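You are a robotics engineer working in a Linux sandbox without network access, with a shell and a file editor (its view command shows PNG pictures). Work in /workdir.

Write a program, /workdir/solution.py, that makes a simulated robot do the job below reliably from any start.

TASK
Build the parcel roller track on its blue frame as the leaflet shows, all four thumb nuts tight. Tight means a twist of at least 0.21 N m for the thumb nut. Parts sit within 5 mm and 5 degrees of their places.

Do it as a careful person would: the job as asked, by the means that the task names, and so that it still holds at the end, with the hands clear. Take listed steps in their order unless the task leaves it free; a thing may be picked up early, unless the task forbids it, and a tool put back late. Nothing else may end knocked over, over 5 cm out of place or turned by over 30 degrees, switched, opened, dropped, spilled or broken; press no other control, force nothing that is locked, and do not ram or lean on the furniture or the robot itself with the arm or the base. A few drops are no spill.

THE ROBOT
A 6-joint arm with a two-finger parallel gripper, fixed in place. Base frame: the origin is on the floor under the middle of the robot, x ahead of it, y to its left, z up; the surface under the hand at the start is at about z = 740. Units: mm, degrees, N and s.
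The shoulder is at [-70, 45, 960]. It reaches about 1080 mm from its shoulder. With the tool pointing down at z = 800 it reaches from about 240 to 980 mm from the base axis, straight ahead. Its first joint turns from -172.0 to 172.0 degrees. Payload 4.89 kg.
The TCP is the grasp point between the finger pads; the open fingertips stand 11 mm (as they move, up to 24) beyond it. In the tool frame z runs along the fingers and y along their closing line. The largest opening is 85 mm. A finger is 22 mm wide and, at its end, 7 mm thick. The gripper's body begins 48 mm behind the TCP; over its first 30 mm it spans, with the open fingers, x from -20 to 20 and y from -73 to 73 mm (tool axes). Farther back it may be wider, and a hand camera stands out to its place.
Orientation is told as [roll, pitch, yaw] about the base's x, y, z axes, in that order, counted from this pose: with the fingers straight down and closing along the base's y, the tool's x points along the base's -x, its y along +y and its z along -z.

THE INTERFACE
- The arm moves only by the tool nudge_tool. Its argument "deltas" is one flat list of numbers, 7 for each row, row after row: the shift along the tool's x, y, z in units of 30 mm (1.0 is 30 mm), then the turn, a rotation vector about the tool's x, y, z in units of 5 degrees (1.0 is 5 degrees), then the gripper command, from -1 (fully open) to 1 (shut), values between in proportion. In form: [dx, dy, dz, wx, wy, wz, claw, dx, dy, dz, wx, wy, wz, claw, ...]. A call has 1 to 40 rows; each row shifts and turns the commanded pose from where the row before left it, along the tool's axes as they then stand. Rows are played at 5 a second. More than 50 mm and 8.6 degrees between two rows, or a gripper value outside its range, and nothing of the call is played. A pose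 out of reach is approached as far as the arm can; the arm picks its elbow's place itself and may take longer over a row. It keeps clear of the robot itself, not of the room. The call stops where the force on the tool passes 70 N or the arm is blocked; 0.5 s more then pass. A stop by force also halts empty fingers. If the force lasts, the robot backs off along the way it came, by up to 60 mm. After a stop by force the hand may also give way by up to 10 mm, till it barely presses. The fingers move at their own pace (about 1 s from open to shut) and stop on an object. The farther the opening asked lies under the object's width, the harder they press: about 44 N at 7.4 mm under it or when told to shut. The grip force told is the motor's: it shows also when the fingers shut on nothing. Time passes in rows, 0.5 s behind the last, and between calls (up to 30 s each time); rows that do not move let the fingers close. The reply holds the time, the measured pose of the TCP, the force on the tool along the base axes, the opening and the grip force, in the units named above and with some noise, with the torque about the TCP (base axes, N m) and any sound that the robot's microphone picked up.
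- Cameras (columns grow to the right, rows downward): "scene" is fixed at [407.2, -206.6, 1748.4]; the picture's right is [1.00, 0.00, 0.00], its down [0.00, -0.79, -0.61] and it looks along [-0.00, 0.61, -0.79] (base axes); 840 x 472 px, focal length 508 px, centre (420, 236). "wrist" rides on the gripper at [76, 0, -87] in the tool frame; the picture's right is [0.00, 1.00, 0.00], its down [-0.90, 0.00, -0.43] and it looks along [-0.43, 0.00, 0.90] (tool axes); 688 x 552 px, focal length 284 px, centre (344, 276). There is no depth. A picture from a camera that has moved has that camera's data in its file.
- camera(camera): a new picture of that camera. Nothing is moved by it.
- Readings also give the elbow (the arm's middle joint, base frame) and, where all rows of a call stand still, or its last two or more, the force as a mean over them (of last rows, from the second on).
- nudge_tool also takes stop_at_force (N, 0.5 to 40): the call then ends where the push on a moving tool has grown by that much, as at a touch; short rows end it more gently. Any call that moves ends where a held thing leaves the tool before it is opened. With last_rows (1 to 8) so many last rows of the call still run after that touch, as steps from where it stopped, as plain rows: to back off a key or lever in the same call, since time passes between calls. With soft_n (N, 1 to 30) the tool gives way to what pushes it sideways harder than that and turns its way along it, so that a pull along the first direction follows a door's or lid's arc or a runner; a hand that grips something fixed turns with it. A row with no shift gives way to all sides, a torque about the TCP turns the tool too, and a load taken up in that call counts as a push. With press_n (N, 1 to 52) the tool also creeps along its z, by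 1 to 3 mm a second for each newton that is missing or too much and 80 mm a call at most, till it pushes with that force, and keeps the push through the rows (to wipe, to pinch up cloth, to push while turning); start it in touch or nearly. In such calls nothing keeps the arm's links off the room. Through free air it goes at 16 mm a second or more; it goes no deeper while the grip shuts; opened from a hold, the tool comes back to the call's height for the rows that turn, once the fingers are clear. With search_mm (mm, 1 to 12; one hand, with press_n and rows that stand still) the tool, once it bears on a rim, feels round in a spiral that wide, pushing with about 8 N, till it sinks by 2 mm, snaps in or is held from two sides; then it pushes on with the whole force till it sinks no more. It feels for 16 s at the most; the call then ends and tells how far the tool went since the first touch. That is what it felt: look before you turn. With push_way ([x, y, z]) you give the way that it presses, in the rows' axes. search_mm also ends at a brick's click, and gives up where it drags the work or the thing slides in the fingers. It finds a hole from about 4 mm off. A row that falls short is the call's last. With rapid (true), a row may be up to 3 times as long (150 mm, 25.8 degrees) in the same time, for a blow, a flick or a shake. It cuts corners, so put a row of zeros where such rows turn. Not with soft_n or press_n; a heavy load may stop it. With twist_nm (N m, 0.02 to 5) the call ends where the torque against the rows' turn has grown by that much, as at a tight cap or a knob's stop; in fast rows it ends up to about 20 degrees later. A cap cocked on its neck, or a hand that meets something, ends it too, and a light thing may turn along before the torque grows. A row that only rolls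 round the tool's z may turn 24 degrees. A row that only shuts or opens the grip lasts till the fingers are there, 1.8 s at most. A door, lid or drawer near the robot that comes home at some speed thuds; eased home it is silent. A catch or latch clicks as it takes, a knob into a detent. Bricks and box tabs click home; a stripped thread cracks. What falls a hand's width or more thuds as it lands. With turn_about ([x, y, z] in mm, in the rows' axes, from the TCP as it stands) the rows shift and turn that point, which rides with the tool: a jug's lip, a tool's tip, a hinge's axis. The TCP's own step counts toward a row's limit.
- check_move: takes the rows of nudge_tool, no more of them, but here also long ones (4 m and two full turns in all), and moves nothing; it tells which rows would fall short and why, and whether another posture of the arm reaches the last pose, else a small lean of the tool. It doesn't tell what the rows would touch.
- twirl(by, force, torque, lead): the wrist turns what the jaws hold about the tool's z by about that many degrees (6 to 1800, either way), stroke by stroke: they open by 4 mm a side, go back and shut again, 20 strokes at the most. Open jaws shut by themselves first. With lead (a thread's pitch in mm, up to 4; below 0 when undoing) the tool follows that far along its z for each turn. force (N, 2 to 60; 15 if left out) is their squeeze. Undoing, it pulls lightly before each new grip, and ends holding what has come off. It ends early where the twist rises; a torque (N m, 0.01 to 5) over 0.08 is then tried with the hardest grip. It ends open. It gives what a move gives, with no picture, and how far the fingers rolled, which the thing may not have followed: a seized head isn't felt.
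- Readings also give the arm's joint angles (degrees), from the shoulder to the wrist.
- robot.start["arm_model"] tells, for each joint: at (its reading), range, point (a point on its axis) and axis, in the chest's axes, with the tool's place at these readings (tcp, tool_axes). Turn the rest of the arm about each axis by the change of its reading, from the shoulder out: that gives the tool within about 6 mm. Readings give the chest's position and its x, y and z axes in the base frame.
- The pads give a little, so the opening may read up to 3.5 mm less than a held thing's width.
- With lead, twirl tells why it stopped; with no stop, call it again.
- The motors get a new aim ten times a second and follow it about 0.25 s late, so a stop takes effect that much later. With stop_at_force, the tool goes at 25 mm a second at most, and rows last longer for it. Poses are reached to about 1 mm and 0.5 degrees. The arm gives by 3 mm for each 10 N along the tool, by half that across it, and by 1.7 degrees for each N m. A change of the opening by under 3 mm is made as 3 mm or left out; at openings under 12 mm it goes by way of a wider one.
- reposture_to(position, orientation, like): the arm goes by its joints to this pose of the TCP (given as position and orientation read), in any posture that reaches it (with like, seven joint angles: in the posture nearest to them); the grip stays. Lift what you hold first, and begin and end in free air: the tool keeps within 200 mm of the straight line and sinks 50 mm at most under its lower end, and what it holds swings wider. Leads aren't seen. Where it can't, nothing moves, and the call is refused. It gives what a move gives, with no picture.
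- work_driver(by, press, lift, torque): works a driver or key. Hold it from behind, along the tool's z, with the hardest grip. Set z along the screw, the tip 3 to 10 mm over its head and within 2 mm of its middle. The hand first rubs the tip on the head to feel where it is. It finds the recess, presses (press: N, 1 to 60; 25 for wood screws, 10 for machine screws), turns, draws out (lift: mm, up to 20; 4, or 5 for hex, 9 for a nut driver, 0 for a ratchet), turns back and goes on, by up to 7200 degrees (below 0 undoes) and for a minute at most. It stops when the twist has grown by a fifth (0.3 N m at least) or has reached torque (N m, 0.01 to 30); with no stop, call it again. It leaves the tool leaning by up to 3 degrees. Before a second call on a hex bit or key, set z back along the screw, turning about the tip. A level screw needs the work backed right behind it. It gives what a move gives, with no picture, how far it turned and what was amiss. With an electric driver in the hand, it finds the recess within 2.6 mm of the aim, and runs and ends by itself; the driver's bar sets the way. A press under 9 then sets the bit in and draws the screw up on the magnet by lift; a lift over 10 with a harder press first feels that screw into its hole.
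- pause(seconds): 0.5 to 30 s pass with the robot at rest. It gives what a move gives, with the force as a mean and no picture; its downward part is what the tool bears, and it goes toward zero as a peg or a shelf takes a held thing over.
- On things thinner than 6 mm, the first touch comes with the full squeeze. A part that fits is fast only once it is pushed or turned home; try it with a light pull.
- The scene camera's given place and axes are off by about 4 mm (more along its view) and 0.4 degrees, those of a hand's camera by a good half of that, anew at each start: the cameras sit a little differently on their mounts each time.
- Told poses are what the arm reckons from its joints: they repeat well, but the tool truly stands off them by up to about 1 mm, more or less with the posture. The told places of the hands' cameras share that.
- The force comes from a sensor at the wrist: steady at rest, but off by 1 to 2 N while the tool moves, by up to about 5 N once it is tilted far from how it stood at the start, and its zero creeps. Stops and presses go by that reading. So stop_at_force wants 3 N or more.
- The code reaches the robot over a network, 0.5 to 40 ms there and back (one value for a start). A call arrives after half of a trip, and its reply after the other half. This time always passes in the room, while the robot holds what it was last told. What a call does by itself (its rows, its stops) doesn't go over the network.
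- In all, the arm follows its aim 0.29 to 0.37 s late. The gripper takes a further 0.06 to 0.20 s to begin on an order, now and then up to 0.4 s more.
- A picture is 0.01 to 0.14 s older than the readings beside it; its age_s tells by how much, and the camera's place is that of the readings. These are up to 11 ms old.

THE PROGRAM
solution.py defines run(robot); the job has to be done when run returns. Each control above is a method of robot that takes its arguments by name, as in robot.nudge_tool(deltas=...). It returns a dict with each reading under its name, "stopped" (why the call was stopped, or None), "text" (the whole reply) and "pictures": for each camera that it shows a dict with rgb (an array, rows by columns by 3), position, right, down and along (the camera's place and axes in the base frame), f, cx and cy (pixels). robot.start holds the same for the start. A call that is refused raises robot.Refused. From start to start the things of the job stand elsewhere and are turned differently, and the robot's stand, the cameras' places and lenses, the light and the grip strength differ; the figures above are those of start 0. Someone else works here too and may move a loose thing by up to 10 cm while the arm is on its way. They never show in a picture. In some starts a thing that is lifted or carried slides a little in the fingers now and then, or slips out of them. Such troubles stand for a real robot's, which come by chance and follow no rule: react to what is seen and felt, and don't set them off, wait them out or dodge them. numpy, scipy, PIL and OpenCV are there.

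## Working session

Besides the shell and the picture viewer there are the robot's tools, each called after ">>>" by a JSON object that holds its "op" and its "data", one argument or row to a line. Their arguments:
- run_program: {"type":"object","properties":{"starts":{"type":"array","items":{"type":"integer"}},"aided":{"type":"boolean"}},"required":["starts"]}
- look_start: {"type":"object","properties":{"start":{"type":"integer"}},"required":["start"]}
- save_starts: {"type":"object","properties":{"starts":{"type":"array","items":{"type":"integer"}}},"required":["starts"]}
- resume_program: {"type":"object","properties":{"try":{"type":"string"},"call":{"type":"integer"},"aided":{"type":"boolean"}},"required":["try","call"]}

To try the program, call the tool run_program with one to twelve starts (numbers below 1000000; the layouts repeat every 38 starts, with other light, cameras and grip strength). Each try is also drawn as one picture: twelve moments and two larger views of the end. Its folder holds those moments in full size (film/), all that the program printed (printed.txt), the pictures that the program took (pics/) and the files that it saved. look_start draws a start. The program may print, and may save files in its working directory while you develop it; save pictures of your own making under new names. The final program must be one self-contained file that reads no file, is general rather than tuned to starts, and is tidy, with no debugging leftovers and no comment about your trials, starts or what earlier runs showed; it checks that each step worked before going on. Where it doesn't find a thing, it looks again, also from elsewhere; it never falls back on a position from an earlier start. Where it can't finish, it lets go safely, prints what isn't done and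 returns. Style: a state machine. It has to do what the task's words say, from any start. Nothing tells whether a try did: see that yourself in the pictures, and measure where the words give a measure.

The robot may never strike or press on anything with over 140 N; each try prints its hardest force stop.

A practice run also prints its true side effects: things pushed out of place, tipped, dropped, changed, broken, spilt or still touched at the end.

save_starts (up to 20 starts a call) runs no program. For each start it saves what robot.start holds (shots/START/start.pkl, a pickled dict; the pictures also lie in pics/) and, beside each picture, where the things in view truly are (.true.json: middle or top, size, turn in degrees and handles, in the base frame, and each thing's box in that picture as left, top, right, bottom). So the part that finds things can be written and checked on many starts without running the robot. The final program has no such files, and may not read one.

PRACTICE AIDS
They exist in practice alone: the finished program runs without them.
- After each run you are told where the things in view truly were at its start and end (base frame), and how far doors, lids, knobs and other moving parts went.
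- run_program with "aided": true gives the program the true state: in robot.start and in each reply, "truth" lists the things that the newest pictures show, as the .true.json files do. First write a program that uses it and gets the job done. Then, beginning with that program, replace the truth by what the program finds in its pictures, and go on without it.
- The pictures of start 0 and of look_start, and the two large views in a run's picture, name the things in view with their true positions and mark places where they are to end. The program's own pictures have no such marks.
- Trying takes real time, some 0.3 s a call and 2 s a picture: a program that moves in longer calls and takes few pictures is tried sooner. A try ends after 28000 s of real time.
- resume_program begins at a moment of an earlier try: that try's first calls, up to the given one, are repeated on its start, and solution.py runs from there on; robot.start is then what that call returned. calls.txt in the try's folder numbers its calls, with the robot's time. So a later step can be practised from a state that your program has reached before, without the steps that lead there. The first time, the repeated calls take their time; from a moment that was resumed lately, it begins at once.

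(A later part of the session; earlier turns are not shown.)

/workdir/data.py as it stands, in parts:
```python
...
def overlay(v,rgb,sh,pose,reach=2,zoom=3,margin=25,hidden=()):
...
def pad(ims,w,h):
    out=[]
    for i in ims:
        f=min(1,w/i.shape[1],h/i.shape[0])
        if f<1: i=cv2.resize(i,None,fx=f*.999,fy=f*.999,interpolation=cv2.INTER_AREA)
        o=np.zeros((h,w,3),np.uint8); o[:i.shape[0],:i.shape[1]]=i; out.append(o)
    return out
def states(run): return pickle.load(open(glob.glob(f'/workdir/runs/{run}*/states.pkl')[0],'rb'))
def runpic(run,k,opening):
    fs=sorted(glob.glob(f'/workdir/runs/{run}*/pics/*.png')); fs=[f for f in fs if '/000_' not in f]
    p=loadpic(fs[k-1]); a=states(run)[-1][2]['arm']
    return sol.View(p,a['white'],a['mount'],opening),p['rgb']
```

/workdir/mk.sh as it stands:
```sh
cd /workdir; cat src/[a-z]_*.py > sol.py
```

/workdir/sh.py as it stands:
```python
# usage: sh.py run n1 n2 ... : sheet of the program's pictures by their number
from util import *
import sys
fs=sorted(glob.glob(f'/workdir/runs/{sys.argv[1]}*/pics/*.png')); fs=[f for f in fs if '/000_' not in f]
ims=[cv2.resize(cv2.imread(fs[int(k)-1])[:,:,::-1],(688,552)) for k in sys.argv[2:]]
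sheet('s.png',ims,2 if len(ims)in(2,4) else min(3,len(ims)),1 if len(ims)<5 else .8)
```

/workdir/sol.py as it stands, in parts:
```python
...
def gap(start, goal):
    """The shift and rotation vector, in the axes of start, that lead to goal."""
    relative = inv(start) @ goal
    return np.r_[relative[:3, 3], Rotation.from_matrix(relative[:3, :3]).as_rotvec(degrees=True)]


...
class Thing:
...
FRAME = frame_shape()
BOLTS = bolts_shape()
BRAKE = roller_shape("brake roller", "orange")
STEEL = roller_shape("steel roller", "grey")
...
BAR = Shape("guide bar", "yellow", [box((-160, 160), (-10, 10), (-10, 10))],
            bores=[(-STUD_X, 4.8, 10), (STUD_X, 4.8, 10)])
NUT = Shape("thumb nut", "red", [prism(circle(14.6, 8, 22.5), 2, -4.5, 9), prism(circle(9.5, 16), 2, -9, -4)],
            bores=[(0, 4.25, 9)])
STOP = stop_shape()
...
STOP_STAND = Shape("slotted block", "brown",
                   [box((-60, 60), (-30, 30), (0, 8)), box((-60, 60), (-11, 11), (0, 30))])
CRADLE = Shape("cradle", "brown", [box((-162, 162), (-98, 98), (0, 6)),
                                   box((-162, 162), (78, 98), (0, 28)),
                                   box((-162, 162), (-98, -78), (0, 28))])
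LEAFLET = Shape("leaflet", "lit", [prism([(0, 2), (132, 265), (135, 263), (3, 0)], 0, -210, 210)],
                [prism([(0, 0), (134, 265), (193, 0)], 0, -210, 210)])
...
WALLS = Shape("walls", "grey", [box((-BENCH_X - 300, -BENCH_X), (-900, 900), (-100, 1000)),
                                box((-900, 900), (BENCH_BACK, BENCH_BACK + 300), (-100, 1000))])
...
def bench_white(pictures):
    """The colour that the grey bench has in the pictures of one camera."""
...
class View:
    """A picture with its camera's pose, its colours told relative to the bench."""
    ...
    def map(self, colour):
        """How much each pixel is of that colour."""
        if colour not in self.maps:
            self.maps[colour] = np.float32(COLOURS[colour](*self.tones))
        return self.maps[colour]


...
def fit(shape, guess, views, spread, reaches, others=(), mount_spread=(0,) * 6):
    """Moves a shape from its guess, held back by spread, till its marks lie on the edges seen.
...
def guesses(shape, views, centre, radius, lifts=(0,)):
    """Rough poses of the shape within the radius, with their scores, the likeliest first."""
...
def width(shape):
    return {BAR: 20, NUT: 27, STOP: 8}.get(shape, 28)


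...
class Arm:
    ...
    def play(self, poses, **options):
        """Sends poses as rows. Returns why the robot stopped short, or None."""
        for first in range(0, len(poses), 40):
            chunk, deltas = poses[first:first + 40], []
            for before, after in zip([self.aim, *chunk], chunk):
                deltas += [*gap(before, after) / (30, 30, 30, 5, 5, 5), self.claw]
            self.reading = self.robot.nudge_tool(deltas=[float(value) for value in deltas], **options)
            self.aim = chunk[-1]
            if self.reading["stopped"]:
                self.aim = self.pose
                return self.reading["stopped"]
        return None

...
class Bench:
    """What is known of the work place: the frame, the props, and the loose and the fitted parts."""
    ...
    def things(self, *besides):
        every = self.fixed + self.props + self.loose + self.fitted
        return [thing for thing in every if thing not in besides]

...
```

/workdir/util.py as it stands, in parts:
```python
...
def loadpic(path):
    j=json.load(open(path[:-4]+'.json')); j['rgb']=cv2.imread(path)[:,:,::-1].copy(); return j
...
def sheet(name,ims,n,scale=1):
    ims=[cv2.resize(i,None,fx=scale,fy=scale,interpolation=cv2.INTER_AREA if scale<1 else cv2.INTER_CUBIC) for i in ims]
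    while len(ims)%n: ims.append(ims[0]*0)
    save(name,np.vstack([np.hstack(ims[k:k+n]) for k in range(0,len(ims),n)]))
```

```bash
cd /workdir; cat > first.py <<'E'
# usage: first.py run [k-th mishap] [lines before] [lines after]
import sys,glob,re
L=open(glob.glob(f'/workdir/runs/{sys.argv[1]}*/log.txt')[0]).read().split('\n')
idx=[i for i,l in enumerate(L) if l and l[0] not in ' [']
k,b,a=[int(x) for x in (sys.argv[2:]+['1','14','1'][len(sys.argv)-2:])]
i=idx[k-1]
for l in L[max(0,i-b):i+a]:
    l=re.sub(r'\s+',' ',l).replace('nudge_tool ','').replace("'stop_at_force'",'saf').replace('[ ','[').replace('-0. ','0 ').replace('0. ','0 ')
    print(l[:200])
print('-----')
E
python3 first.py 016_start76 1 12; python3 first.py 016_start77 1 16; python3 first.py 016_start79 1 8;  python3 first.py 016_start103 1 10; python3 first.py 016_start109 1 8; python3 first.py 016_start88 1 10; python3 first.py 016_start102 1 16; for s in 76 77 79 103 109 88 102; do echo $s; grep -E "^[a-zA-Z]" runs/016_start$s/log.txt | cut -c1-90 | uniq -c | head -7; done
```

```text
 #157 {saf: 8} rows=9 z=778.2 F=[-0.4, 0.2, 0.8] T=[-0.02, -0.06, 0.01] w=38.0 
 feel touch=False left=-0.1 before [0.42 -0.25 -0.03 -0.15 -0.07 0.08] after [0.03 -0.34 0.05 -0.18 -0.09 0.1 ]
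[248s #159 pic51 cpu28] lift steel roller [-377. 24. 23.]
 pic52 in hand True [0.04 -0.1 -0.01 0 -0.03 -0.03] agree 0.80/88 w=27.6 F=[-0.5, -0.3, -1.8]
[249s #161 pic52 cpu28] carry steel roller [-377. 24. 58.]
[254s #162 pic52 cpu28] set_in steel roller [-377. 24. 58.]
 pic53 in hand True [-0.01 0 0.02 0 -0.03 -0.01] agree 0.81/88 w=27.6 F=[-0.8, 0.2, -1.5]
 pic54 in hand True [-0.01 0.04 0.08 0 0.01 -0.02] agree 0.83/88 w=27.6 F=[-0.6, -0.2, -0.9]
 #167 {saf: 6} rows=7 z=790.5 F=[0.1, -0.3, 2.7] T=[-0.11, 0.17, 0.01] w=27.6 
 feel touch=False left=1.2 before [-0.27 -0.18 0.56 0.05 -0.13 -0.09] after [-0.34 0.03 -1.24 0.05 -0.23 -0.09]
[260s #168 pic54 cpu28] check steel roller [46. 0 57.]
 seen [2.21 0.95 -11.47 -0.02 -11.04 -0.9 ] agree 0.70/154
check: the steel roller doesn't sit in its seat
-----
 follow thumb nut True [0.11 -0.18 0.01 0 0 -0.99] agree 1.00/62
[317s #216 pic72 cpu29] take thumb nut [71. -166. 9.]
 #218 {saf: 8} rows=9 z=767.7 F=[-0.2, 0.1, 0.3] T=[0.0, -0.03, -0.01] w=39.3 
 feel touch=False left=-0.2 before [0.24 0.37 0.03 0.1 0.03 -0.07] after [0.27 -0.15 0.2 0.13 0.03 -0.09]
[323s #220 pic72 cpu29] lift thumb nut [71. -166. 9.]
 pic73 in hand True [-0.07 -0.06 0.06 0 -0.04 0 ] agree 1.00/40 w=26.8 F=[0.0, 0.0, -0.4]
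[324s #222 pic73 cpu29] carry thumb nut [72. -166. 45.]
[328s #223 pic73 cpu29] set_in thumb nut [72. -166. 45.]
 pic74 in hand True [-0.02 -0.03 0.06 0 -0.03 0 ] agree 0.85/40 w=26.8 F=[-0.2, -0.4, -0.4]
 pic75 in hand True [-0.02 0.03 0.06 0 -0.03 0 ] agree 0.93/40 w=26.8 F=[0.0, 0.0, 0.2]
 #228 {saf: 6} rows=6 z=840.2 F=[-0.2, -0.3, 0.4] T=[0.0, -0.01, -0.01] w=26.8 stopped in row 5: touch
 feel touch=True left=9.2 before [0.11 0.21 0.44 -0.03 0.01 -0.03] after [0.13 -0.33 -9.16 0.07 0.01 -0.03]
[332s #228 pic75 cpu29] start_thread thumb nut [-115. 88. 95.]
 #229 {'press_n': 5, 'twist_nm': 0.1} rows=16 z=839.8 F=[-0.3, -0.4, 4.9] T=[-0.01, 0.02, 0.03] w=26.8 
 #230 {saf: 12} rows=4 z=839.8 F=[0.5, 0.2, -4.9] T=[0.0, -0.04, 0.01] w=26.8 
 feel touch=False left=-5.0 before [0 0 0 0 0 -0.] after [-0.01 0.01 5. 0 0.1 0 ]
start_thread: the thumb nut hasn't caught its thread
-----
 #42 {saf: 6} rows=7 z=791.1 F=[-0.9, -0.4, 1.1] T=[0.1, -0.2, 0.0] w=27.6 
 feel touch=False left=1.3 before [-0.17 0.17 -0.05 -0.02 -0.19 0.25] after [-0.03 0.17 -1.35 -0.02 -0.29 0.25]
[75s #43 pic18 cpu17] check brake roller [0 1. 58.]
 seen [0.01 0.43 -0.51 0 -0.77 -0.11] agree 0.84/154
[76s #45 pic19 cpu17] choose brake roller [0 1. 58.]
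[76s #45 pic19 cpu18] approach brake roller [-129. 157. 14.]
 follow brake roller True [0.1 -0.11 0 0 0 0.05] agree 1.00/154
 follow brake roller False [0 0 0 0 0 -0.] agree 0.00/154
approach: the brake roller isn't where it was
-----
[74s #41 pic16 cpu17] approach thumb nut [16. 42. 10.]
 follow thumb nut True [-0.06 0.27 0 0 0 13.39] agree 1.00/62
 follow thumb nut True [-0.2 -0.08 0.01 0 0 -1.19] agree 0.98/62
[79s #45 pic18 cpu17] take thumb nut [16. 42. 10.]
 #47 {saf: 8} rows=9 z=768.2 F=[0.4, -0.4, 0.5] T=[0.02, 0.09, 0.03] w=40.0 
 feel touch=False left=0.2 before [-0.62 0.22 -0.43 -0.09 -0.24 0.07] after [-0.53 0.6 -0.24 -0.11 -0.3 0.08]
[86s #49 pic18 cpu17] lift thumb nut [16. 42. 10.]
 pic19 in hand True [-0.14 -0.01 -0.04 0 -0.03 0 ] agree 1.00/40 w=26.8 F=[0.2, -0.3, -0.4]
[87s #51 pic19 cpu17] park thumb nut [16. 41. 45.]
 #53 {} rows=4 z=793.6 F=[0.2, -0.6, -0.2] T=[0.08, 0.02, 0.03] w=0.0 stopped in row 4: the held thing left the tool; the commanded pose is now the measured one
park: the arm stopped on its way: stopped in row 4: the held thing left the tool; the commanded pose is now the measured one
-----
 follow thumb nut True [0.51 0.19 0 0 0 -1.58] agree 0.98/61
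 follow thumb nut True [0.04 0.29 0 0 0 -2.1 ] agree 1.00/52
 follow thumb nut True [-0.26 -0.34 0 0 0 2.1 ] agree 0.94/47
 follow thumb nut True [0.29 0.06 0 0 0 -1.48] agree 0.92/53
 follow thumb nut True [-0.25 -0.02 0 0 0 -0.46] agree 0.94/47
 follow thumb nut True [-0.15 0.12 0 0 0 0.79] agree 0.95/61
 follow thumb nut True [0.27 -0.34 0.01 0 0 -0.83] agree 0.94/51
 follow thumb nut True [0.08 0.2 0 0 0 0.68] agree 0.96/47
approach: the thumb nut can't be approached
-----
[242s #159 pic51 cpu25] lift steel roller [-341. 123. 23.]
 pic52 in hand True [-0.02 0.11 -0.08 0 0 0.13] agree 0.79/95 w=27.6 F=[0.7, 0.8, -1.6]
[244s #161 pic52 cpu25] carry steel roller [-341. 123. 58.]
[248s #162 pic52 cpu25] set_in steel roller [-341. 123. 58.]
 pic53 in hand True [0.05 0 -0.1 0 -0.08 0 ] agree 0.96/95 w=27.6 F=[0.1, 0.9, -1.5]
 pic54 in hand True [-0.03 0.03 0.1 0 0 0.01] agree 0.84/95 w=27.6 F=[0.3, 0.9, -1.4]
 #167 {saf: 6} rows=7 z=790.4 F=[0.1, 1.4, 4.1] T=[-0.21, 0.2, -0.03] w=27.6 
 feel touch=False left=1.4 before [0.21 -0.06 0.66 0.08 0.1 -0.25] after [0.11 -0.16 -1.44 0.08 -0.1 -0.05]
[256s #168 pic54 cpu25] check steel roller [45. 0 57.]
 seen [1.97 1.55 -12.7 -0.04 -13.53 -1.09] agree 0.61/154
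check: the steel roller doesn't sit in its seat
-----
[306s #205 pic69 cpu29] lift thumb nut [370 -34. 9.]
 pic70 in hand True [-0.05 0.21 0.09 0 -0.04 0 ] agree 1.00/40 w=26.9 F=[0.8, -0.3, -0.7]
[308s #207 pic70 cpu29] carry thumb nut [371. -34. 44.]
[313s #208 pic70 cpu29] set_in thumb nut [371. -34. 44.]
 pic71 in hand True [-0.06 0.04 0.08 0 -0.04 0 ] agree 1.00/40 w=26.9 F=[0.8, -0.8, -0.4]
 pic72 in hand True [-0.05 0.01 0.08 0 -0.04 0 ] agree 1.00/40 w=26.9 F=[0.6, -0.8, 0.4]
 #213 {saf: 6} rows=6 z=844.6 F=[-1.5, -3.1, -1.2] T=[0.1, 0.11, -0.01] w=26.9 stopped in row 4: touch
 feel touch=True left=13.7 before [0.1 -0.62 -0.82 0.06 -0.18 -0.15] after [0.35 -0.44 -13.72 -0.04 -0.18 -0.15]
 pic73 in hand True [-0.05 0.03 0.08 0 -0.04 0 ] agree 1.00/40 w=26.9 F=[0.7, -0.6, 0.0]
 pic74 in hand True [-0.03 0.01 0.07 0 -0.03 0 ] agree 1.00/40 w=26.9 F=[0.3, -0.6, 0.9]
 #219 {saf: 6} rows=6 z=840.5 F=[0.0, -1.2, 0.8] T=[0.06, 0.06, 0.01] w=26.9 stopped in row 5: touch
 feel touch=True left=9.8 before [0.04 0.25 -0.93 0.05 0.03 0.18] after [0.59 0.13 -9.82 0.05 0.13 0.18]
[323s #219 pic74 cpu29] start_thread thumb nut [-115. 88. 96.]
 #220 {'press_n': 5, 'twist_nm': 0.1} rows=16 z=840.1 F=[0.3, -2.4, 4.8] T=[0.05, 0.12, 0.02] w=26.9 
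 #221 {saf: 12} rows=4 z=840.1 F=[1.1, -0.3, -8.2] T=[0.11, 0.06, 0.0] w=26.9 
 feel touch=False left=-5.0 before [0 0 0 0 0 -0.] after [-0.04 0 5. 0 0 0 ]
start_thread: the thumb nut hasn't caught its thread
-----
76
      3 check: the steel roller doesn't sit in its seat
      1 approach: the steel roller isn't where it was
      1 check: the guide bar doesn't sit in its seat
     11 set_in: the guide bar doesn't go in
      1 Not fitted: guide bar, guide bar, thumb nut, thumb nut, thumb nut, thumb nut, end stop
      1 END sim 1374s real 1302s cpu 93 calls 1015 pics 335
77
      1 start_thread: the thumb nut hasn't caught its thread
      1 lift: the arm stopped on its way: stopped in row 5: the held thing left the tool; the comm
     14 set_in: the thumb nut doesn't go in
      1 Not fitted: thumb nut, thumb nut, thumb nut, thumb nut, end stop
      1 END sim 1176s real 1252s cpu 50 calls 1022 pics 317
79
      1 approach: the brake roller isn't where it was
     15 check: the steel roller doesn't sit in its seat
      1 Not fitted: steel roller, steel roller, guide bar, guide bar, thumb nut, thumb nut, thumb 
      1 END sim 1085s real 990s cpu 146 calls 748 pics 303
103
      1 park: the arm stopped on its way: stopped in row 4: the held thing left the tool; the comm
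      1 lift: the arm stopped on its way: stopped in row 5: the held thing left the tool; the comm
      1 check: the steel roller doesn't sit in its seat
      1 check: the guide bar doesn't sit in its seat
      4 set_in: the guide bar doesn't go in
      1 lift: the arm stopped on its way: stopped in row 5: the held thing left the tool; the comm
      4 set_in: the guide bar doesn't go in
109
      1 approach: the thumb nut can't be approached
      1 choose: no brake roller can be taken
      1 check: the steel roller doesn't sit in its seat
      1 set_in: the steel roller doesn't go in
      1 choose: no steel roller can be taken
      1 check: the guide bar doesn't sit in its seat
     10 choose: no guide bar can be taken
88
      1 check: the steel roller doesn't sit in its seat
      1 set_in: the steel roller doesn't go in
      1 approach: the steel roller isn't where it was
      2 check: the steel roller doesn't sit in its seat
      1 set_in: the steel roller doesn't go in
      1 check: the steel roller doesn't sit in its seat
      1 choose: no steel roller can be taken
102
      1 start_thread: the thumb nut hasn't caught its thread
      1 lift: the arm stopped on its way: stopped in row 3: the force on the tool passed its limit
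      1 set_in: the thumb nut doesn't go in
      1 set_in: the thumb nut sits askew in the fingers
      5 set_in: the thumb nut doesn't go in
      1 set_in: the thumb nut sits askew in the fingers
      1 set_in: the thumb nut doesn't go in
```

```bash
cd /workdir; sh mk.sh; grep -h -B1 "^check" runs/016_*/log.txt | grep seen | sort | uniq | head -30; grep -h seen runs/016_*/log.txt | awk '{print $NF}' | cut -d/ -f1 | sort | uniq -c | tr '\n' ' '; cat > t22.py <<'E'
from data import *
from sol import *
import re
SH={s.name:s for s in (FRAME,BOLTS,WALLS,BRAKE,STEEL,BAR,NUT,STOP,STOP_STAND,CRADLE,LEAFLET)}
def bench_of(s):
    b=Bench(s['frame']); T=lambda ts:[Thing(SH[n],p) for n,p in ts]
    b.props,b.loose,b.fitted=T(s['props']),T(s['loose']),[b.seats[i] for i in s['fitted']]; return b
def events(run,name):
    L=open(glob.glob(f'/workdir/runs/{run}*/log.txt')[0]).read().split('\n'); S=states(run); out=[]
    heads=[i for i,l in enumerate(L) if l.startswith('[')]
    for (n,nm,s),i,j in zip(S,heads,heads[1:]+[len(L)]):
        if nm==name: out.append((int(re.search(r'pic(\d+)',L[i]).group(1)),s,L[i:j]))
    return out
if __name__=='__main__':
  ims=[]
  for run,shape in [('016_start76',STEEL),('016_start76',BAR),('016_start79',STEEL),('016_start88',STEEL),('016_start103',BAR),('016_start109',BAR)]:
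    for pic,s,lines in events(run,'check'):
        b=bench_of(s); seat=b.seats[s['seat']]
        if any(l.startswith('check') for l in lines) and seat.shape is shape:
            v,rgb=runpic(run,pic+1,width(shape)+6); o=b.things(b.loose[s['part']])
            f=fit(shape,seat.pose,[v],(1.5,.5,.5,0,.2,.2),(4,2,2),o); print(run,pic,lines[1],f.agreement,f.marks,gap(seat.pose,f.pose).round(2))
            ims.append(overlay(v,rgb,shape,f.pose,zoom=2,margin=40,hidden=o)); break
  sheet('s.png',pad(ims,300,900),6)
E
python3 t22.py
```

```text
      seen [  1.68   1.42 -12.13  -0.04 -13.14  -1.16] agree 0.64/154
      seen [  1.97   1.55 -12.7   -0.04 -13.53  -1.09] agree 0.61/154
      seen [  2.     0.67 -12.52  -0.06 -13.66  -1.23] agree 0.67/154
      seen [  2.     1.36 -13.01  -0.04 -13.35  -1.1 ] agree 0.69/154
      seen [  2.21   0.95 -11.47  -0.02 -11.04  -0.9 ] agree 0.70/154
      seen [  2.27   1.07 -13.22  -0.06 -14.63  -1.46] agree 0.64/154
      seen [  2.36   1.19 -13.23  -0.06 -14.7   -1.39] agree 0.66/154
      seen [  2.5    0.86 -12.26  -0.06 -12.96  -1.31] agree 0.60/154
      seen [  2.52   1.54 -13.26  -0.06 -14.44  -1.61] agree 0.65/154
      seen [  2.58   0.91 -13.22  -0.06 -14.66  -1.33] agree 0.67/154
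      seen [  2.62   1.37 -12.35  -0.02 -12.93  -1.13] agree 0.63/154
      seen [  2.64   1.03 -13.47  -0.06 -14.77  -1.38] agree 0.62/154
      seen [  2.65   1.34 -13.29  -0.05 -14.1   -1.04] agree 0.69/154
      seen [  2.75   0.75 -12.82  -0.06 -14.1   -1.22] agree 0.69/154
      seen [  2.78   1.25 -13.38  -0.06 -14.94  -1.33] agree 0.65/154
      seen [  2.82   1.13 -13.43  -0.05 -14.41  -1.28] agree 0.67/154
      seen [  2.83   1.03 -13.35  -0.05 -14.57  -1.36] agree 0.65/154
      seen [  3.     1.47 -12.95  -0.05 -14.06  -1.16] agree 0.61/154
      seen [  3.01   1.18 -12.65  -0.04 -13.91  -1.13] agree 0.77/154
      seen [  3.2    1.45 -13.65  -0.05 -14.7   -1.22] agree 0.68/154
      seen [  3.23   0.77 -13.72  -0.06 -14.78  -1.31] agree 0.68/154
      seen [  3.27   1.03 -13.43  -0.06 -15.04  -1.41] agree 0.68/154
      seen [  3.65   1.53 -15.15  -0.05 -14.86  -1.22] agree 0.64/154
      seen [  5.4    1.26 -16.01  -0.05 -14.13  -1.19] agree 0.72/154
      seen [ 6.8   0.3   3.26  0.    0.66 -0.07] agree 0.57/229
      seen [-0.21 -0.01  0.59  0.    0.15 -0.14] agree 0.56/196
      seen [-0.61 -0.34  4.55 -0.    0.57  0.32] agree 0.81/198
      seen [-4.04  0.71  1.96  0.    0.41 -0.05] agree 0.97/148
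      1 0.56       1 0.57       1 0.60       2 0.61       1 0.62       1 0.63       3 0.64       3 0.65       1 0.66       3 0.67       3 0.68       3 0.69       1 0.70       1 0.72       2 0.75       1 0.77       1 0.78       1 0.80       5 0.81       1 0.82       4 0.83      13 0.84      10 0.85       7 0.86       3 0.88       1 0.90       1 0.94       1 0.95       1 0.97       1 1.00 016_start76 54       seen [  2.21   0.95 -11.47  -0.02 -11.04  -0.9 ] agree 0.70/154 0.0 0 [ 0. -0. -0.  0.  0. -0.]
016_start76 137       seen [-0.21 -0.01  0.59  0.    0.15 -0.14] agree 0.56/196 0.0 76 [ 0.  0.  0. -0. -0. -0.]
016_start79 63       seen [  5.4    1.26 -16.01  -0.05 -14.13  -1.19] agree 0.72/154 0.8023538961038961 154 [ 0.29 -0.15  0.21 -0.   -0.05  0.11]
016_start88 54       seen [  1.97   1.55 -12.7   -0.04 -13.53  -1.09] agree 0.61/154 0.7224025974025974 154 [-0.19  0.37  0.17  0.   -0.01  0.09]
016_start103 107       seen [-0.61 -0.34  4.55 -0.    0.57  0.32] agree 0.81/198 0.0 82 [ 0.  0.  0. -0. -0. -0.]
016_start109 155       seen [ 6.8   0.3   3.26  0.    0.66 -0.07] agree 0.57/229 0.6875 211 [ 0.94  0.34  0.88 -0.   -0.07 -0.08]
```

View /workdir/v/s.png

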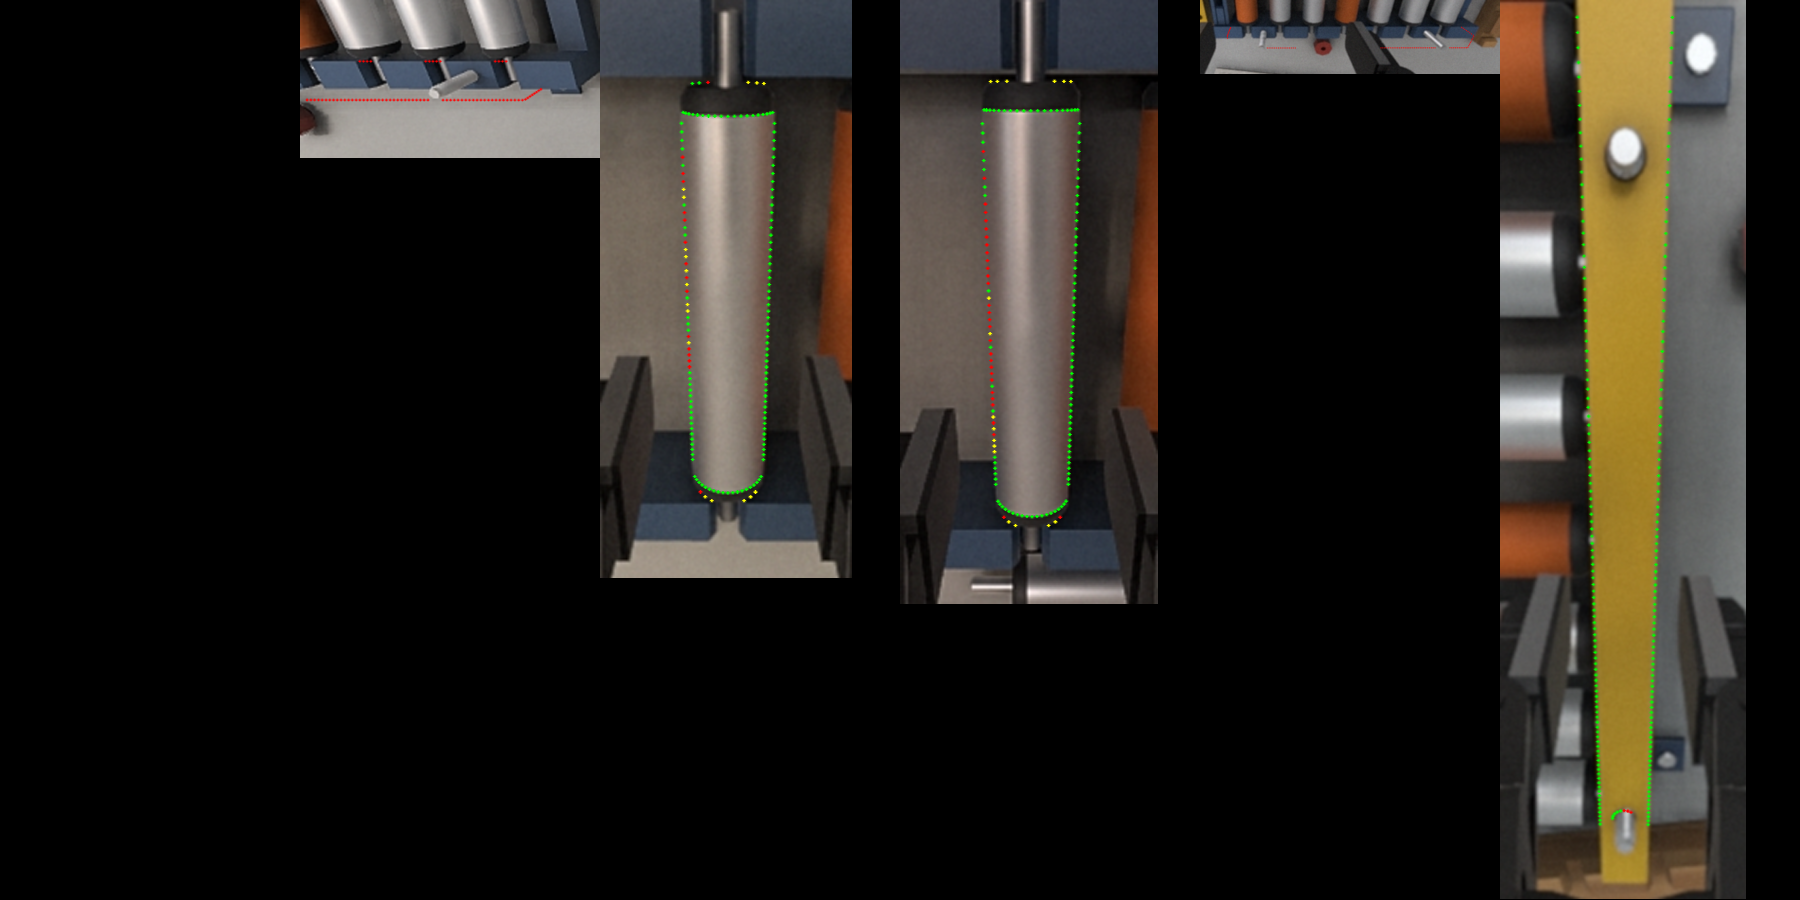

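```bash
cd /workdir; sed -i "s/fs=sorted(glob.glob(f'\/workdir\/runs\/{run}\*\/pics\/\*.png'));/fs=sorted(glob.glob(f'\/workdir\/runs\/{run}*\/pics\/*.png'),key=lambda f:int(f.split('\/')[-1].split('_')[0]));/" data.py; sed -i "s/pics\/\*.png'));/pics\/*.png'),key=lambda f:int(f.split('\/')[-1].split('_')[0]));/" sh.py; ls runs/016_start100/pics | head -12; cat > t23.py <<'E'
from data import *
from sol import *
fs=sorted(glob.glob('runs/016_start100/pics/*.png'))[:8]; P=[loadpic(f) for f in fs]
w=bench_white([P[1]]); print(w,bench_white([P[0]]),fs)
ims=[]
for a,b in (0,1),(2,3),(4,5):
    V=[View(P[a],bench_white([P[a]])),View(P[b],w,np.eye(4),85)]
    print([(round(s,2),p[:3,3].round()) for s,p in guesses(FRAME,V,np.array([400,400,0.]),800)], bench_white([P[b]]))
    ims+=[P[b]['rgb'],np.dstack([np.uint8(V[1].map('blue')*255)]*3),cv2.resize(np.dstack([np.uint8(V[0].map('blue')*255)]*3),(688,552))]
sheet('s.png',ims[:6],3,.8)
E
python3 t23.py
```

```text
000_scene.json
000_scene.png
000_wrist.json
000_wrist.png
002_scene.json
002_scene.png
003_wrist.json
003_wrist.png
005_scene.json
005_scene.png
006_wrist.json
006_wrist.png
[116. 102.  80.] [154. 155. 148.] ['runs/016_start100/pics/000_scene.png', 'runs/016_start100/pics/000_wrist.png', 'runs/016_start100/pics/002_scene.png', 'runs/016_start100/pics/003_wrist.png', 'runs/016_start100/pics/005_scene.png', 'runs/016_start100/pics/006_wrist.png', 'runs/016_start100/pics/008_scene.png', 'runs/016_start100/pics/009_wrist.png']
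[(np.float32(0.6), array([406., 504., 740.])), (np.float32(0.43), array([332., 434., 740.])), (np.float32(0.36), array([315., 548., 740.])), (np.float32(0.35), array([-170.,  163.,  740.])), (np.float32(0.35), array([415., 376., 740.])), (np.float32(0.35), array([-253.,  245.,  740.])), (np.float32(0.35), array([-159.,  333.,  740.])), (np.float32(0.34), array([-68., 244., 740.])), (np.float32(0.33), array([452., 762., 740.])), (np.float32(0.32), array([457., 428., 740.])), (np.float32(0.3), array([  0., 229., 740.]))] [116. 102.  80.]
[(np.float32(0.52), array([408., 502., 740.])), (np.float32(0.41), array([341., 429., 740.])), (np.float32(0.37), array([406., 368., 740.])), (np.float32(0.37), array([331., 557., 740.])), (np.float32(0.36), array([-170.,  163.,  740.])), (np.float32(0.35), array([-84., 243., 740.])), (np.float32(0.35), array([-253.,  245.,  740.])), (np.float32(0.34), array([-168.,  325.,  740.])), (np.float32(0.33), array([466., 428., 740.]))] [153. 155. 147.]
[(np.float32(0.52), array([408., 502., 740.])), (np.float32(0.41), array([341., 429., 740.])), (np.float32(0.37), array([404., 366., 740.])), (np.float32(0.36), array([331., 550., 740.])), (np.float32(0.36), array([-170.,  163.,  740.])), (np.float32(0.35), array([-84., 243., 740.])), (np.float32(0.35), array([-253.,  245.,  740.])), (np.float32(0.34), array([-168.,  325.,  740.])), (np.float32(0.33), array([464., 431., 740.])), (np.float32(0.3), array([154., 884., 740.]))] [163. 165. 157.]
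```

View /workdir/v/s.png

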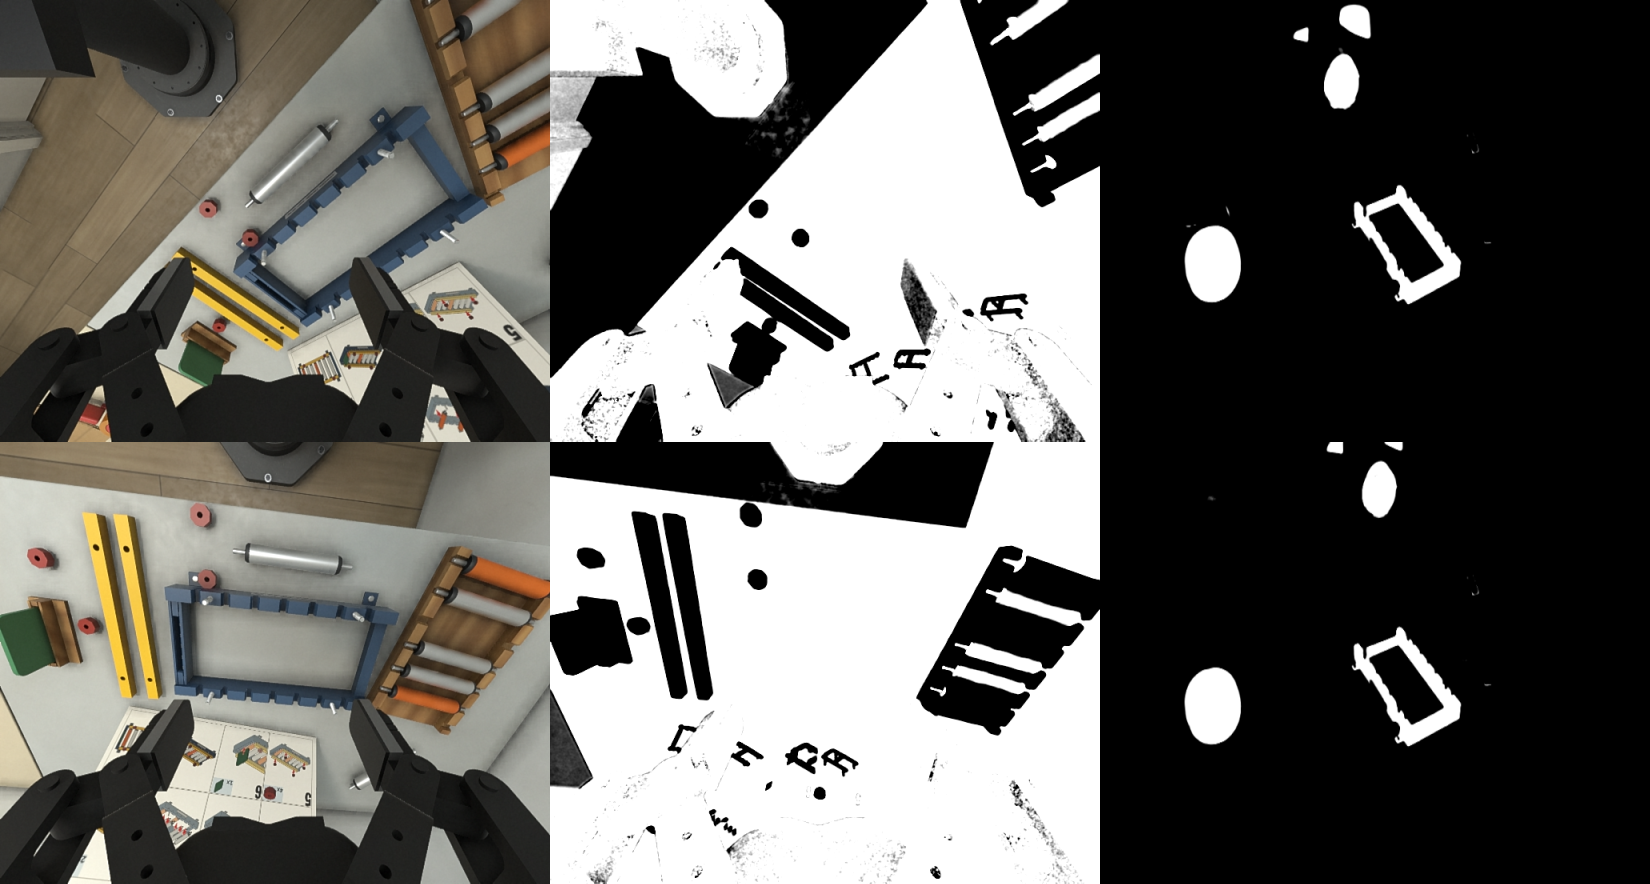

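```bash
cd /workdir && wc -l src/*.py && cat src/a_geometry.py src/b_models.py
```

```text
  119 src/a_geometry.py
  158 src/b_models.py
  101 src/c_vision.py
  147 src/d_fit.py
  195 src/e_search.py
  208 src/f_plan.py
   91 src/g_arm.py
  100 src/h_bench.py
  351 src/i_job.py
 1470 total
"""Builds the parcel roller track that the leaflet shows.

The program is a state machine (see Job). It finds the bolted frame, calibrates the wrist camera
on it and maps the bench. Then it fetches the parts in the leaflet's order, measures how each sits
in the fingers, sets it in by feel and checks it. Units are mm, degrees, N and s; poses are 4 x 4
matrices in the base frame unless a name or a comment says otherwise.
"""
import itertools
from dataclasses import dataclass
from functools import cached_property, lru_cache

import cv2
import numpy as np
from numpy.linalg import inv, norm
from scipy.spatial import ConvexHull
from scipy.spatial.transform import Rotation

# ------------------------------------------------------------------------------------ geometry


def shift(x=0.0, y=0.0, z=0.0):
    pose = np.eye(4)
    pose[:3, 3] = x, y, z
    return pose


def turn(x=0.0, y=0.0, z=0.0):
    """The pose of a rotation vector."""
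    pose = np.eye(4)
    pose[:3, :3] = cv2.Rodrigues(np.radians([x, y, z], dtype=float))[0]
    return pose


def step(delta):
    return shift(*delta[:3]) @ turn(*delta[3:6])


def gap(start, goal):
    """The shift and rotation vector, in the axes of start, that lead to goal."""
    relative = inv(start) @ goal
    return np.r_[relative[:3, 3], Rotation.from_matrix(relative[:3, :3]).as_rotvec(degrees=True)]


def apply(pose, points):
    return np.asarray(points, float) @ pose[:3, :3].T + pose[:3, 3]


def unit(vectors):
    return vectors / np.maximum(norm(vectors, axis=-1, keepdims=True), 1e-9)


def heading(pose):
    return np.degrees(np.arctan2(pose[1, 0], pose[0, 0]))


def wrap(angle, period=360.0):
    return (angle + period / 2) % period - period / 2


def circle(radius, corners, start=0.0):
    angles = np.radians(start + np.arange(corners) * 360 / corners)
    return radius * np.c_[np.cos(angles), np.sin(angles)]


class Solid:
    """A convex body, given by its corners."""

    def __init__(self, corners):
        self.corners = np.array(corners, float)
        self.hull = ConvexHull(self.corners)
        self.planes = np.unique(self.hull.equations.round(5), axis=0)

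    @cached_property
    def edges(self):
        """Points along the edges, each with the normals of the two faces that meet there."""
        rows, faces, normals = [], self.hull.simplices, self.hull.equations[:, :3]
        for i, neighbours in enumerate(self.hull.neighbors):
            for j in neighbours:
                if i < j and normals[i] @ normals[j] < 0.9999:
                    a, b = self.corners[np.intersect1d(faces[i], faces[j])]
                    count = max(1, round(norm(b - a) / 2.5))
                    rows += [(a + (b - a) * (k + 0.5) / count, normals[i], normals[j])
                             for k in range(count)]
        return np.array(rows).transpose(1, 0, 2)

    @cached_property
    def wire(self):
        return np.vstack([self.corners, self.edges[0][::3]])

    @cached_property
    def skin(self):
        """Points that cover the surface."""
        low, high = self.corners.min(0), self.corners.max(0)
        spacing = max(4.0, norm(high - low) / 55)
        axes = [np.linspace(a, b, int((b - a) / spacing) + 2) for a, b in zip(low, high)]
        grid = np.stack(np.meshgrid(*axes), -1).reshape(-1, 3)
        depth = self.distance(grid)
        return np.vstack([self.wire, grid[(depth < 0.1) & (depth > -0.7 * spacing)]])

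    def distance(self, points):
        """How far points lie outside at least; below zero inside."""
        return (points @ self.planes[:, :3].T + self.planes[:, 3]).max(1)

    def hides(self, eye, points):
        """Which points have this body, grown a little, between them and the eye."""
        normals, offsets = self.planes[:, :3], self.planes[:, 3] - 1.2
        near, far = normals @ eye + offsets, points @ normals.T + offsets
        crossing = near / np.where(near * far < 0, near - far, np.inf)
        enters = np.where(near > 0, np.where(far < 0, crossing, 2), 0).max(1)
        return enters < np.where((near < 0) & (far > 0), crossing, 1).min(1)


def prism(section, axis, low, high):
    return Solid([np.insert(point, axis, end) for point in np.array(section, float)
                  for end in (low, high)])


def box(xs, ys, zs):
    return Solid(list(itertools.product(xs, ys, zs)))

# ------------------------------------------------------------------------------------ the kit
# The frame's axes start on the bench under its middle; x runs toward the end stop's pocket.
# A part's axes start at its middle; the fingers close along its y and come down its z.

BENCH_Z = 740.0
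SLOT_X = 46.0 * np.arange(-3, 4)
BRAKE_SLOTS = (3, 6)
RAIL_Y, RAIL_TOP, AXLE_Z = 88.0, 45.0, 35.0
STUD_X, STUD_TOP = 115.0, 78.0
STUDS = [(x, y) for y in (RAIL_Y, -RAIL_Y) for x in (-STUD_X, STUD_X)]
TUBE_END, CAP_END, CAP_RADIUS = 68.0, 75.0, 12.5
POCKET_X, POCKET_TOP, POCKET_FLOOR = 174.5, 38.0, 12.0
STAND_FLOOR = 8.0


@dataclass(eq=False)
class Shape:
    """Solids of one colour, the fittings on them, and bores (x, radius, z of the two mouths)."""
    name: str
    colour: str
    solids: list
    fittings: tuple = ()
    bores: tuple = ()

    @cached_property
    def bodies(self):
        return [*self.solids, *self.fittings]

    @cached_property
    def hull(self):
        return Solid(np.vstack([solid.corners for solid in self.bodies]))

    @cached_property
    def half(self):
        return abs(self.hull.corners).max(0)

    @cached_property
    def skin(self):
        return np.vstack([solid.skin for solid in self.bodies])


@dataclass(eq=False)
class Thing:
    shape: Shape
    pose: np.ndarray

    @property
    def place(self):
        return self.pose[:3, 3]

    @property
    def skin(self):
        return apply(self.pose, self.shape.skin)

    def distance(self, points):
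        local = apply(inv(self.pose), points)
        return min(solid.distance(local).min() for solid in self.shape.bodies)

    def hides(self, eye, points):
        eye, points = apply(inv(self.pose), eye), apply(inv(self.pose), points)
        hidden = self.shape.hull.hides(eye, points)
        if hidden.any():
            hidden = np.any([solid.hides(eye, points) for solid in self.shape.bodies], axis=0)
        return hidden


def frame_shape():
    solids = [box((-185, -164), (-78, 78), (0, 20)), box((164, 185), (-78, 78), (0, POCKET_TOP))]
    for side in (-1, 1):
        solids.append(box((-185, 185), (78 * side, 98 * side), (0, 31)))
        for a, b in zip([-185, *(SLOT_X + 4.5)], [*(SLOT_X - 4.5), 185]):
            tooth = [(a, 20), (b, 20), (b, 40.5), (a, 40.5),
                     (a + 2.7 * (a > -185), RAIL_TOP), (b - 2.7 * (b < 185), RAIL_TOP)]
            solids.append(prism(tooth, 1, 78 * side, 98 * side))
    return Shape("frame", "blue", solids)


def bolts_shape():
    studs = [prism(circle(4.2, 8) + stud, 2, RAIL_TOP, STUD_TOP) for stud in STUDS]
    lugs = [box((x - 12, x + 12), (y - 12, y + 12), (0, 8)) for x in (-150, 150) for y in (-110, 110)]
    return Shape("studs and lugs", "grey", studs + lugs)


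def roller_shape(name, colour):
    return Shape(name, colour, [prism(circle(14, 32), 0, -TUBE_END, TUBE_END)],
                 [prism(circle(13.5, 16), 0, -CAP_END, CAP_END), prism(circle(4, 8), 0, -95, 95)])


def stop_shape():
    outline = [corner + np.sign(corner) * (44, 36.5) for corner in circle(6, 12, 15)]
    return Shape("end stop", "green", [prism(outline, 1, -4, 4)])


FRAME = frame_shape()
BOLTS = bolts_shape()
BRAKE = roller_shape("brake roller", "orange")
STEEL = roller_shape("steel roller", "grey")
ROLLERS = (BRAKE, STEEL)
BAR = Shape("guide bar", "yellow", [box((-160, 160), (-10, 10), (-10, 10))],
            bores=[(-STUD_X, 4.8, 10), (STUD_X, 4.8, 10)])
NUT = Shape("thumb nut", "red", [prism(circle(14.6, 8, 22.5), 2, -4.5, 9), prism(circle(9.5, 16), 2, -9, -4)],
            bores=[(0, 4.25, 9)])
STOP = stop_shape()
PARTS = {BRAKE: 2, STEEL: 5, BAR: 2, NUT: 4, STOP: 1}
STOP_STAND = Shape("slotted block", "brown",
                   [box((-60, 60), (-30, 30), (0, 8)), box((-60, 60), (-11, 11), (0, 30))])
CRADLE = Shape("cradle", "brown", [box((-162, 162), (-98, 98), (0, 6)),
                                   box((-162, 162), (78, 98), (0, 28)),
                                   box((-162, 162), (-98, -78), (0, 28))])
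LEAFLET = Shape("leaflet", "lit", [prism([(0, 2), (132, 265), (135, 263), (3, 0)], 0, -210, 210)],
                [prism([(0, 0), (134, 265), (193, 0)], 0, -210, 210)])

BENCH_X, BENCH_FRONT, BENCH_BACK = 570.0, -220.0, 480.0
WALLS = Shape("walls", "grey", [box((-BENCH_X - 300, -BENCH_X), (-900, 900), (-100, 1000)),
                                box((-900, 900), (BENCH_BACK, BENCH_BACK + 300), (-100, 1000))])

# The leaflet's steps: each part with its seat on the frame.
SEATS = [
    *[(BRAKE, shift(SLOT_X[slot], 0, AXLE_Z) @ turn(z=90)) for slot in BRAKE_SLOTS],
    *[(STEEL, shift(x, 0, AXLE_Z) @ turn(z=90)) for slot, x in enumerate(SLOT_X) if slot not in BRAKE_SLOTS],
    *[(BAR, shift(0, y, RAIL_TOP + 10)) for y in (RAIL_Y, -RAIL_Y)],
    *[(NUT, shift(x, y, RAIL_TOP + 29)) for x, y in STUDS],
    (STOP, shift(POCKET_X, 0, POCKET_FLOOR + 42.5) @ turn(z=90)),
]

# ------------------------------------------------------------------------------------ the hand

WIDE_OPEN = 85.0
HAND_DOWN = np.diag([-1.0, 1.0, -1.0, 1.0])


def fingertip(opening):
    """How far the fingertips, which swing on links, stand beyond the TCP."""
    return np.sqrt(57.5 ** 2 - (opening / 2 - 5.7) ** 2) - 33.0


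@lru_cache(maxsize=None)
def finger_solids(opening, behind=0):
    """Both fingers with their links in the tool's axes, drawn out backward by behind."""
    a, tip = opening / 2, fingertip(opening)
    pieces = [(11, [(a, tip), (a + 7.5, tip), (a, tip - 38), (a + 7.5, tip - 38)]),
              (8, [(a + 7, tip - 7), (a + 12, tip - 22), (a + 13, tip - 38), (a + 7, tip - 38)]),
              (14, [(a + 1, tip - 38), (a + 14, tip - 38), (a + 14, tip - 52), (a + 1, tip - 52)]),
              (20, [(a + 1, tip - 48), (a + 14, tip - 48), (21, -78), (6, -78)]),
              (14, [(a + 12, tip - 44), (a + 32, tip - 44), (73, -66), (73, -78), (45, -78)])]
    return [prism([(side * y, z - back) for y, z in section for back in {0, behind}], 0, -half, half)
            for half, section in pieces for side in (-1, 1)]


PALM = [box((-20, 20), (-40, 40), (-80, -48)), prism(circle(46, 12), 2, -200, -62),
        box((35, 102), (-22, 22), (-140, -72))]



def hand(x, y, z, yaw, pitch=0.0):
    """A tool pose with the fingers down; a pitch above zero tips them toward the camera's side."""
    return shift(x, y, z) @ turn(z=yaw) @ HAND_DOWN @ turn(y=pitch)
```

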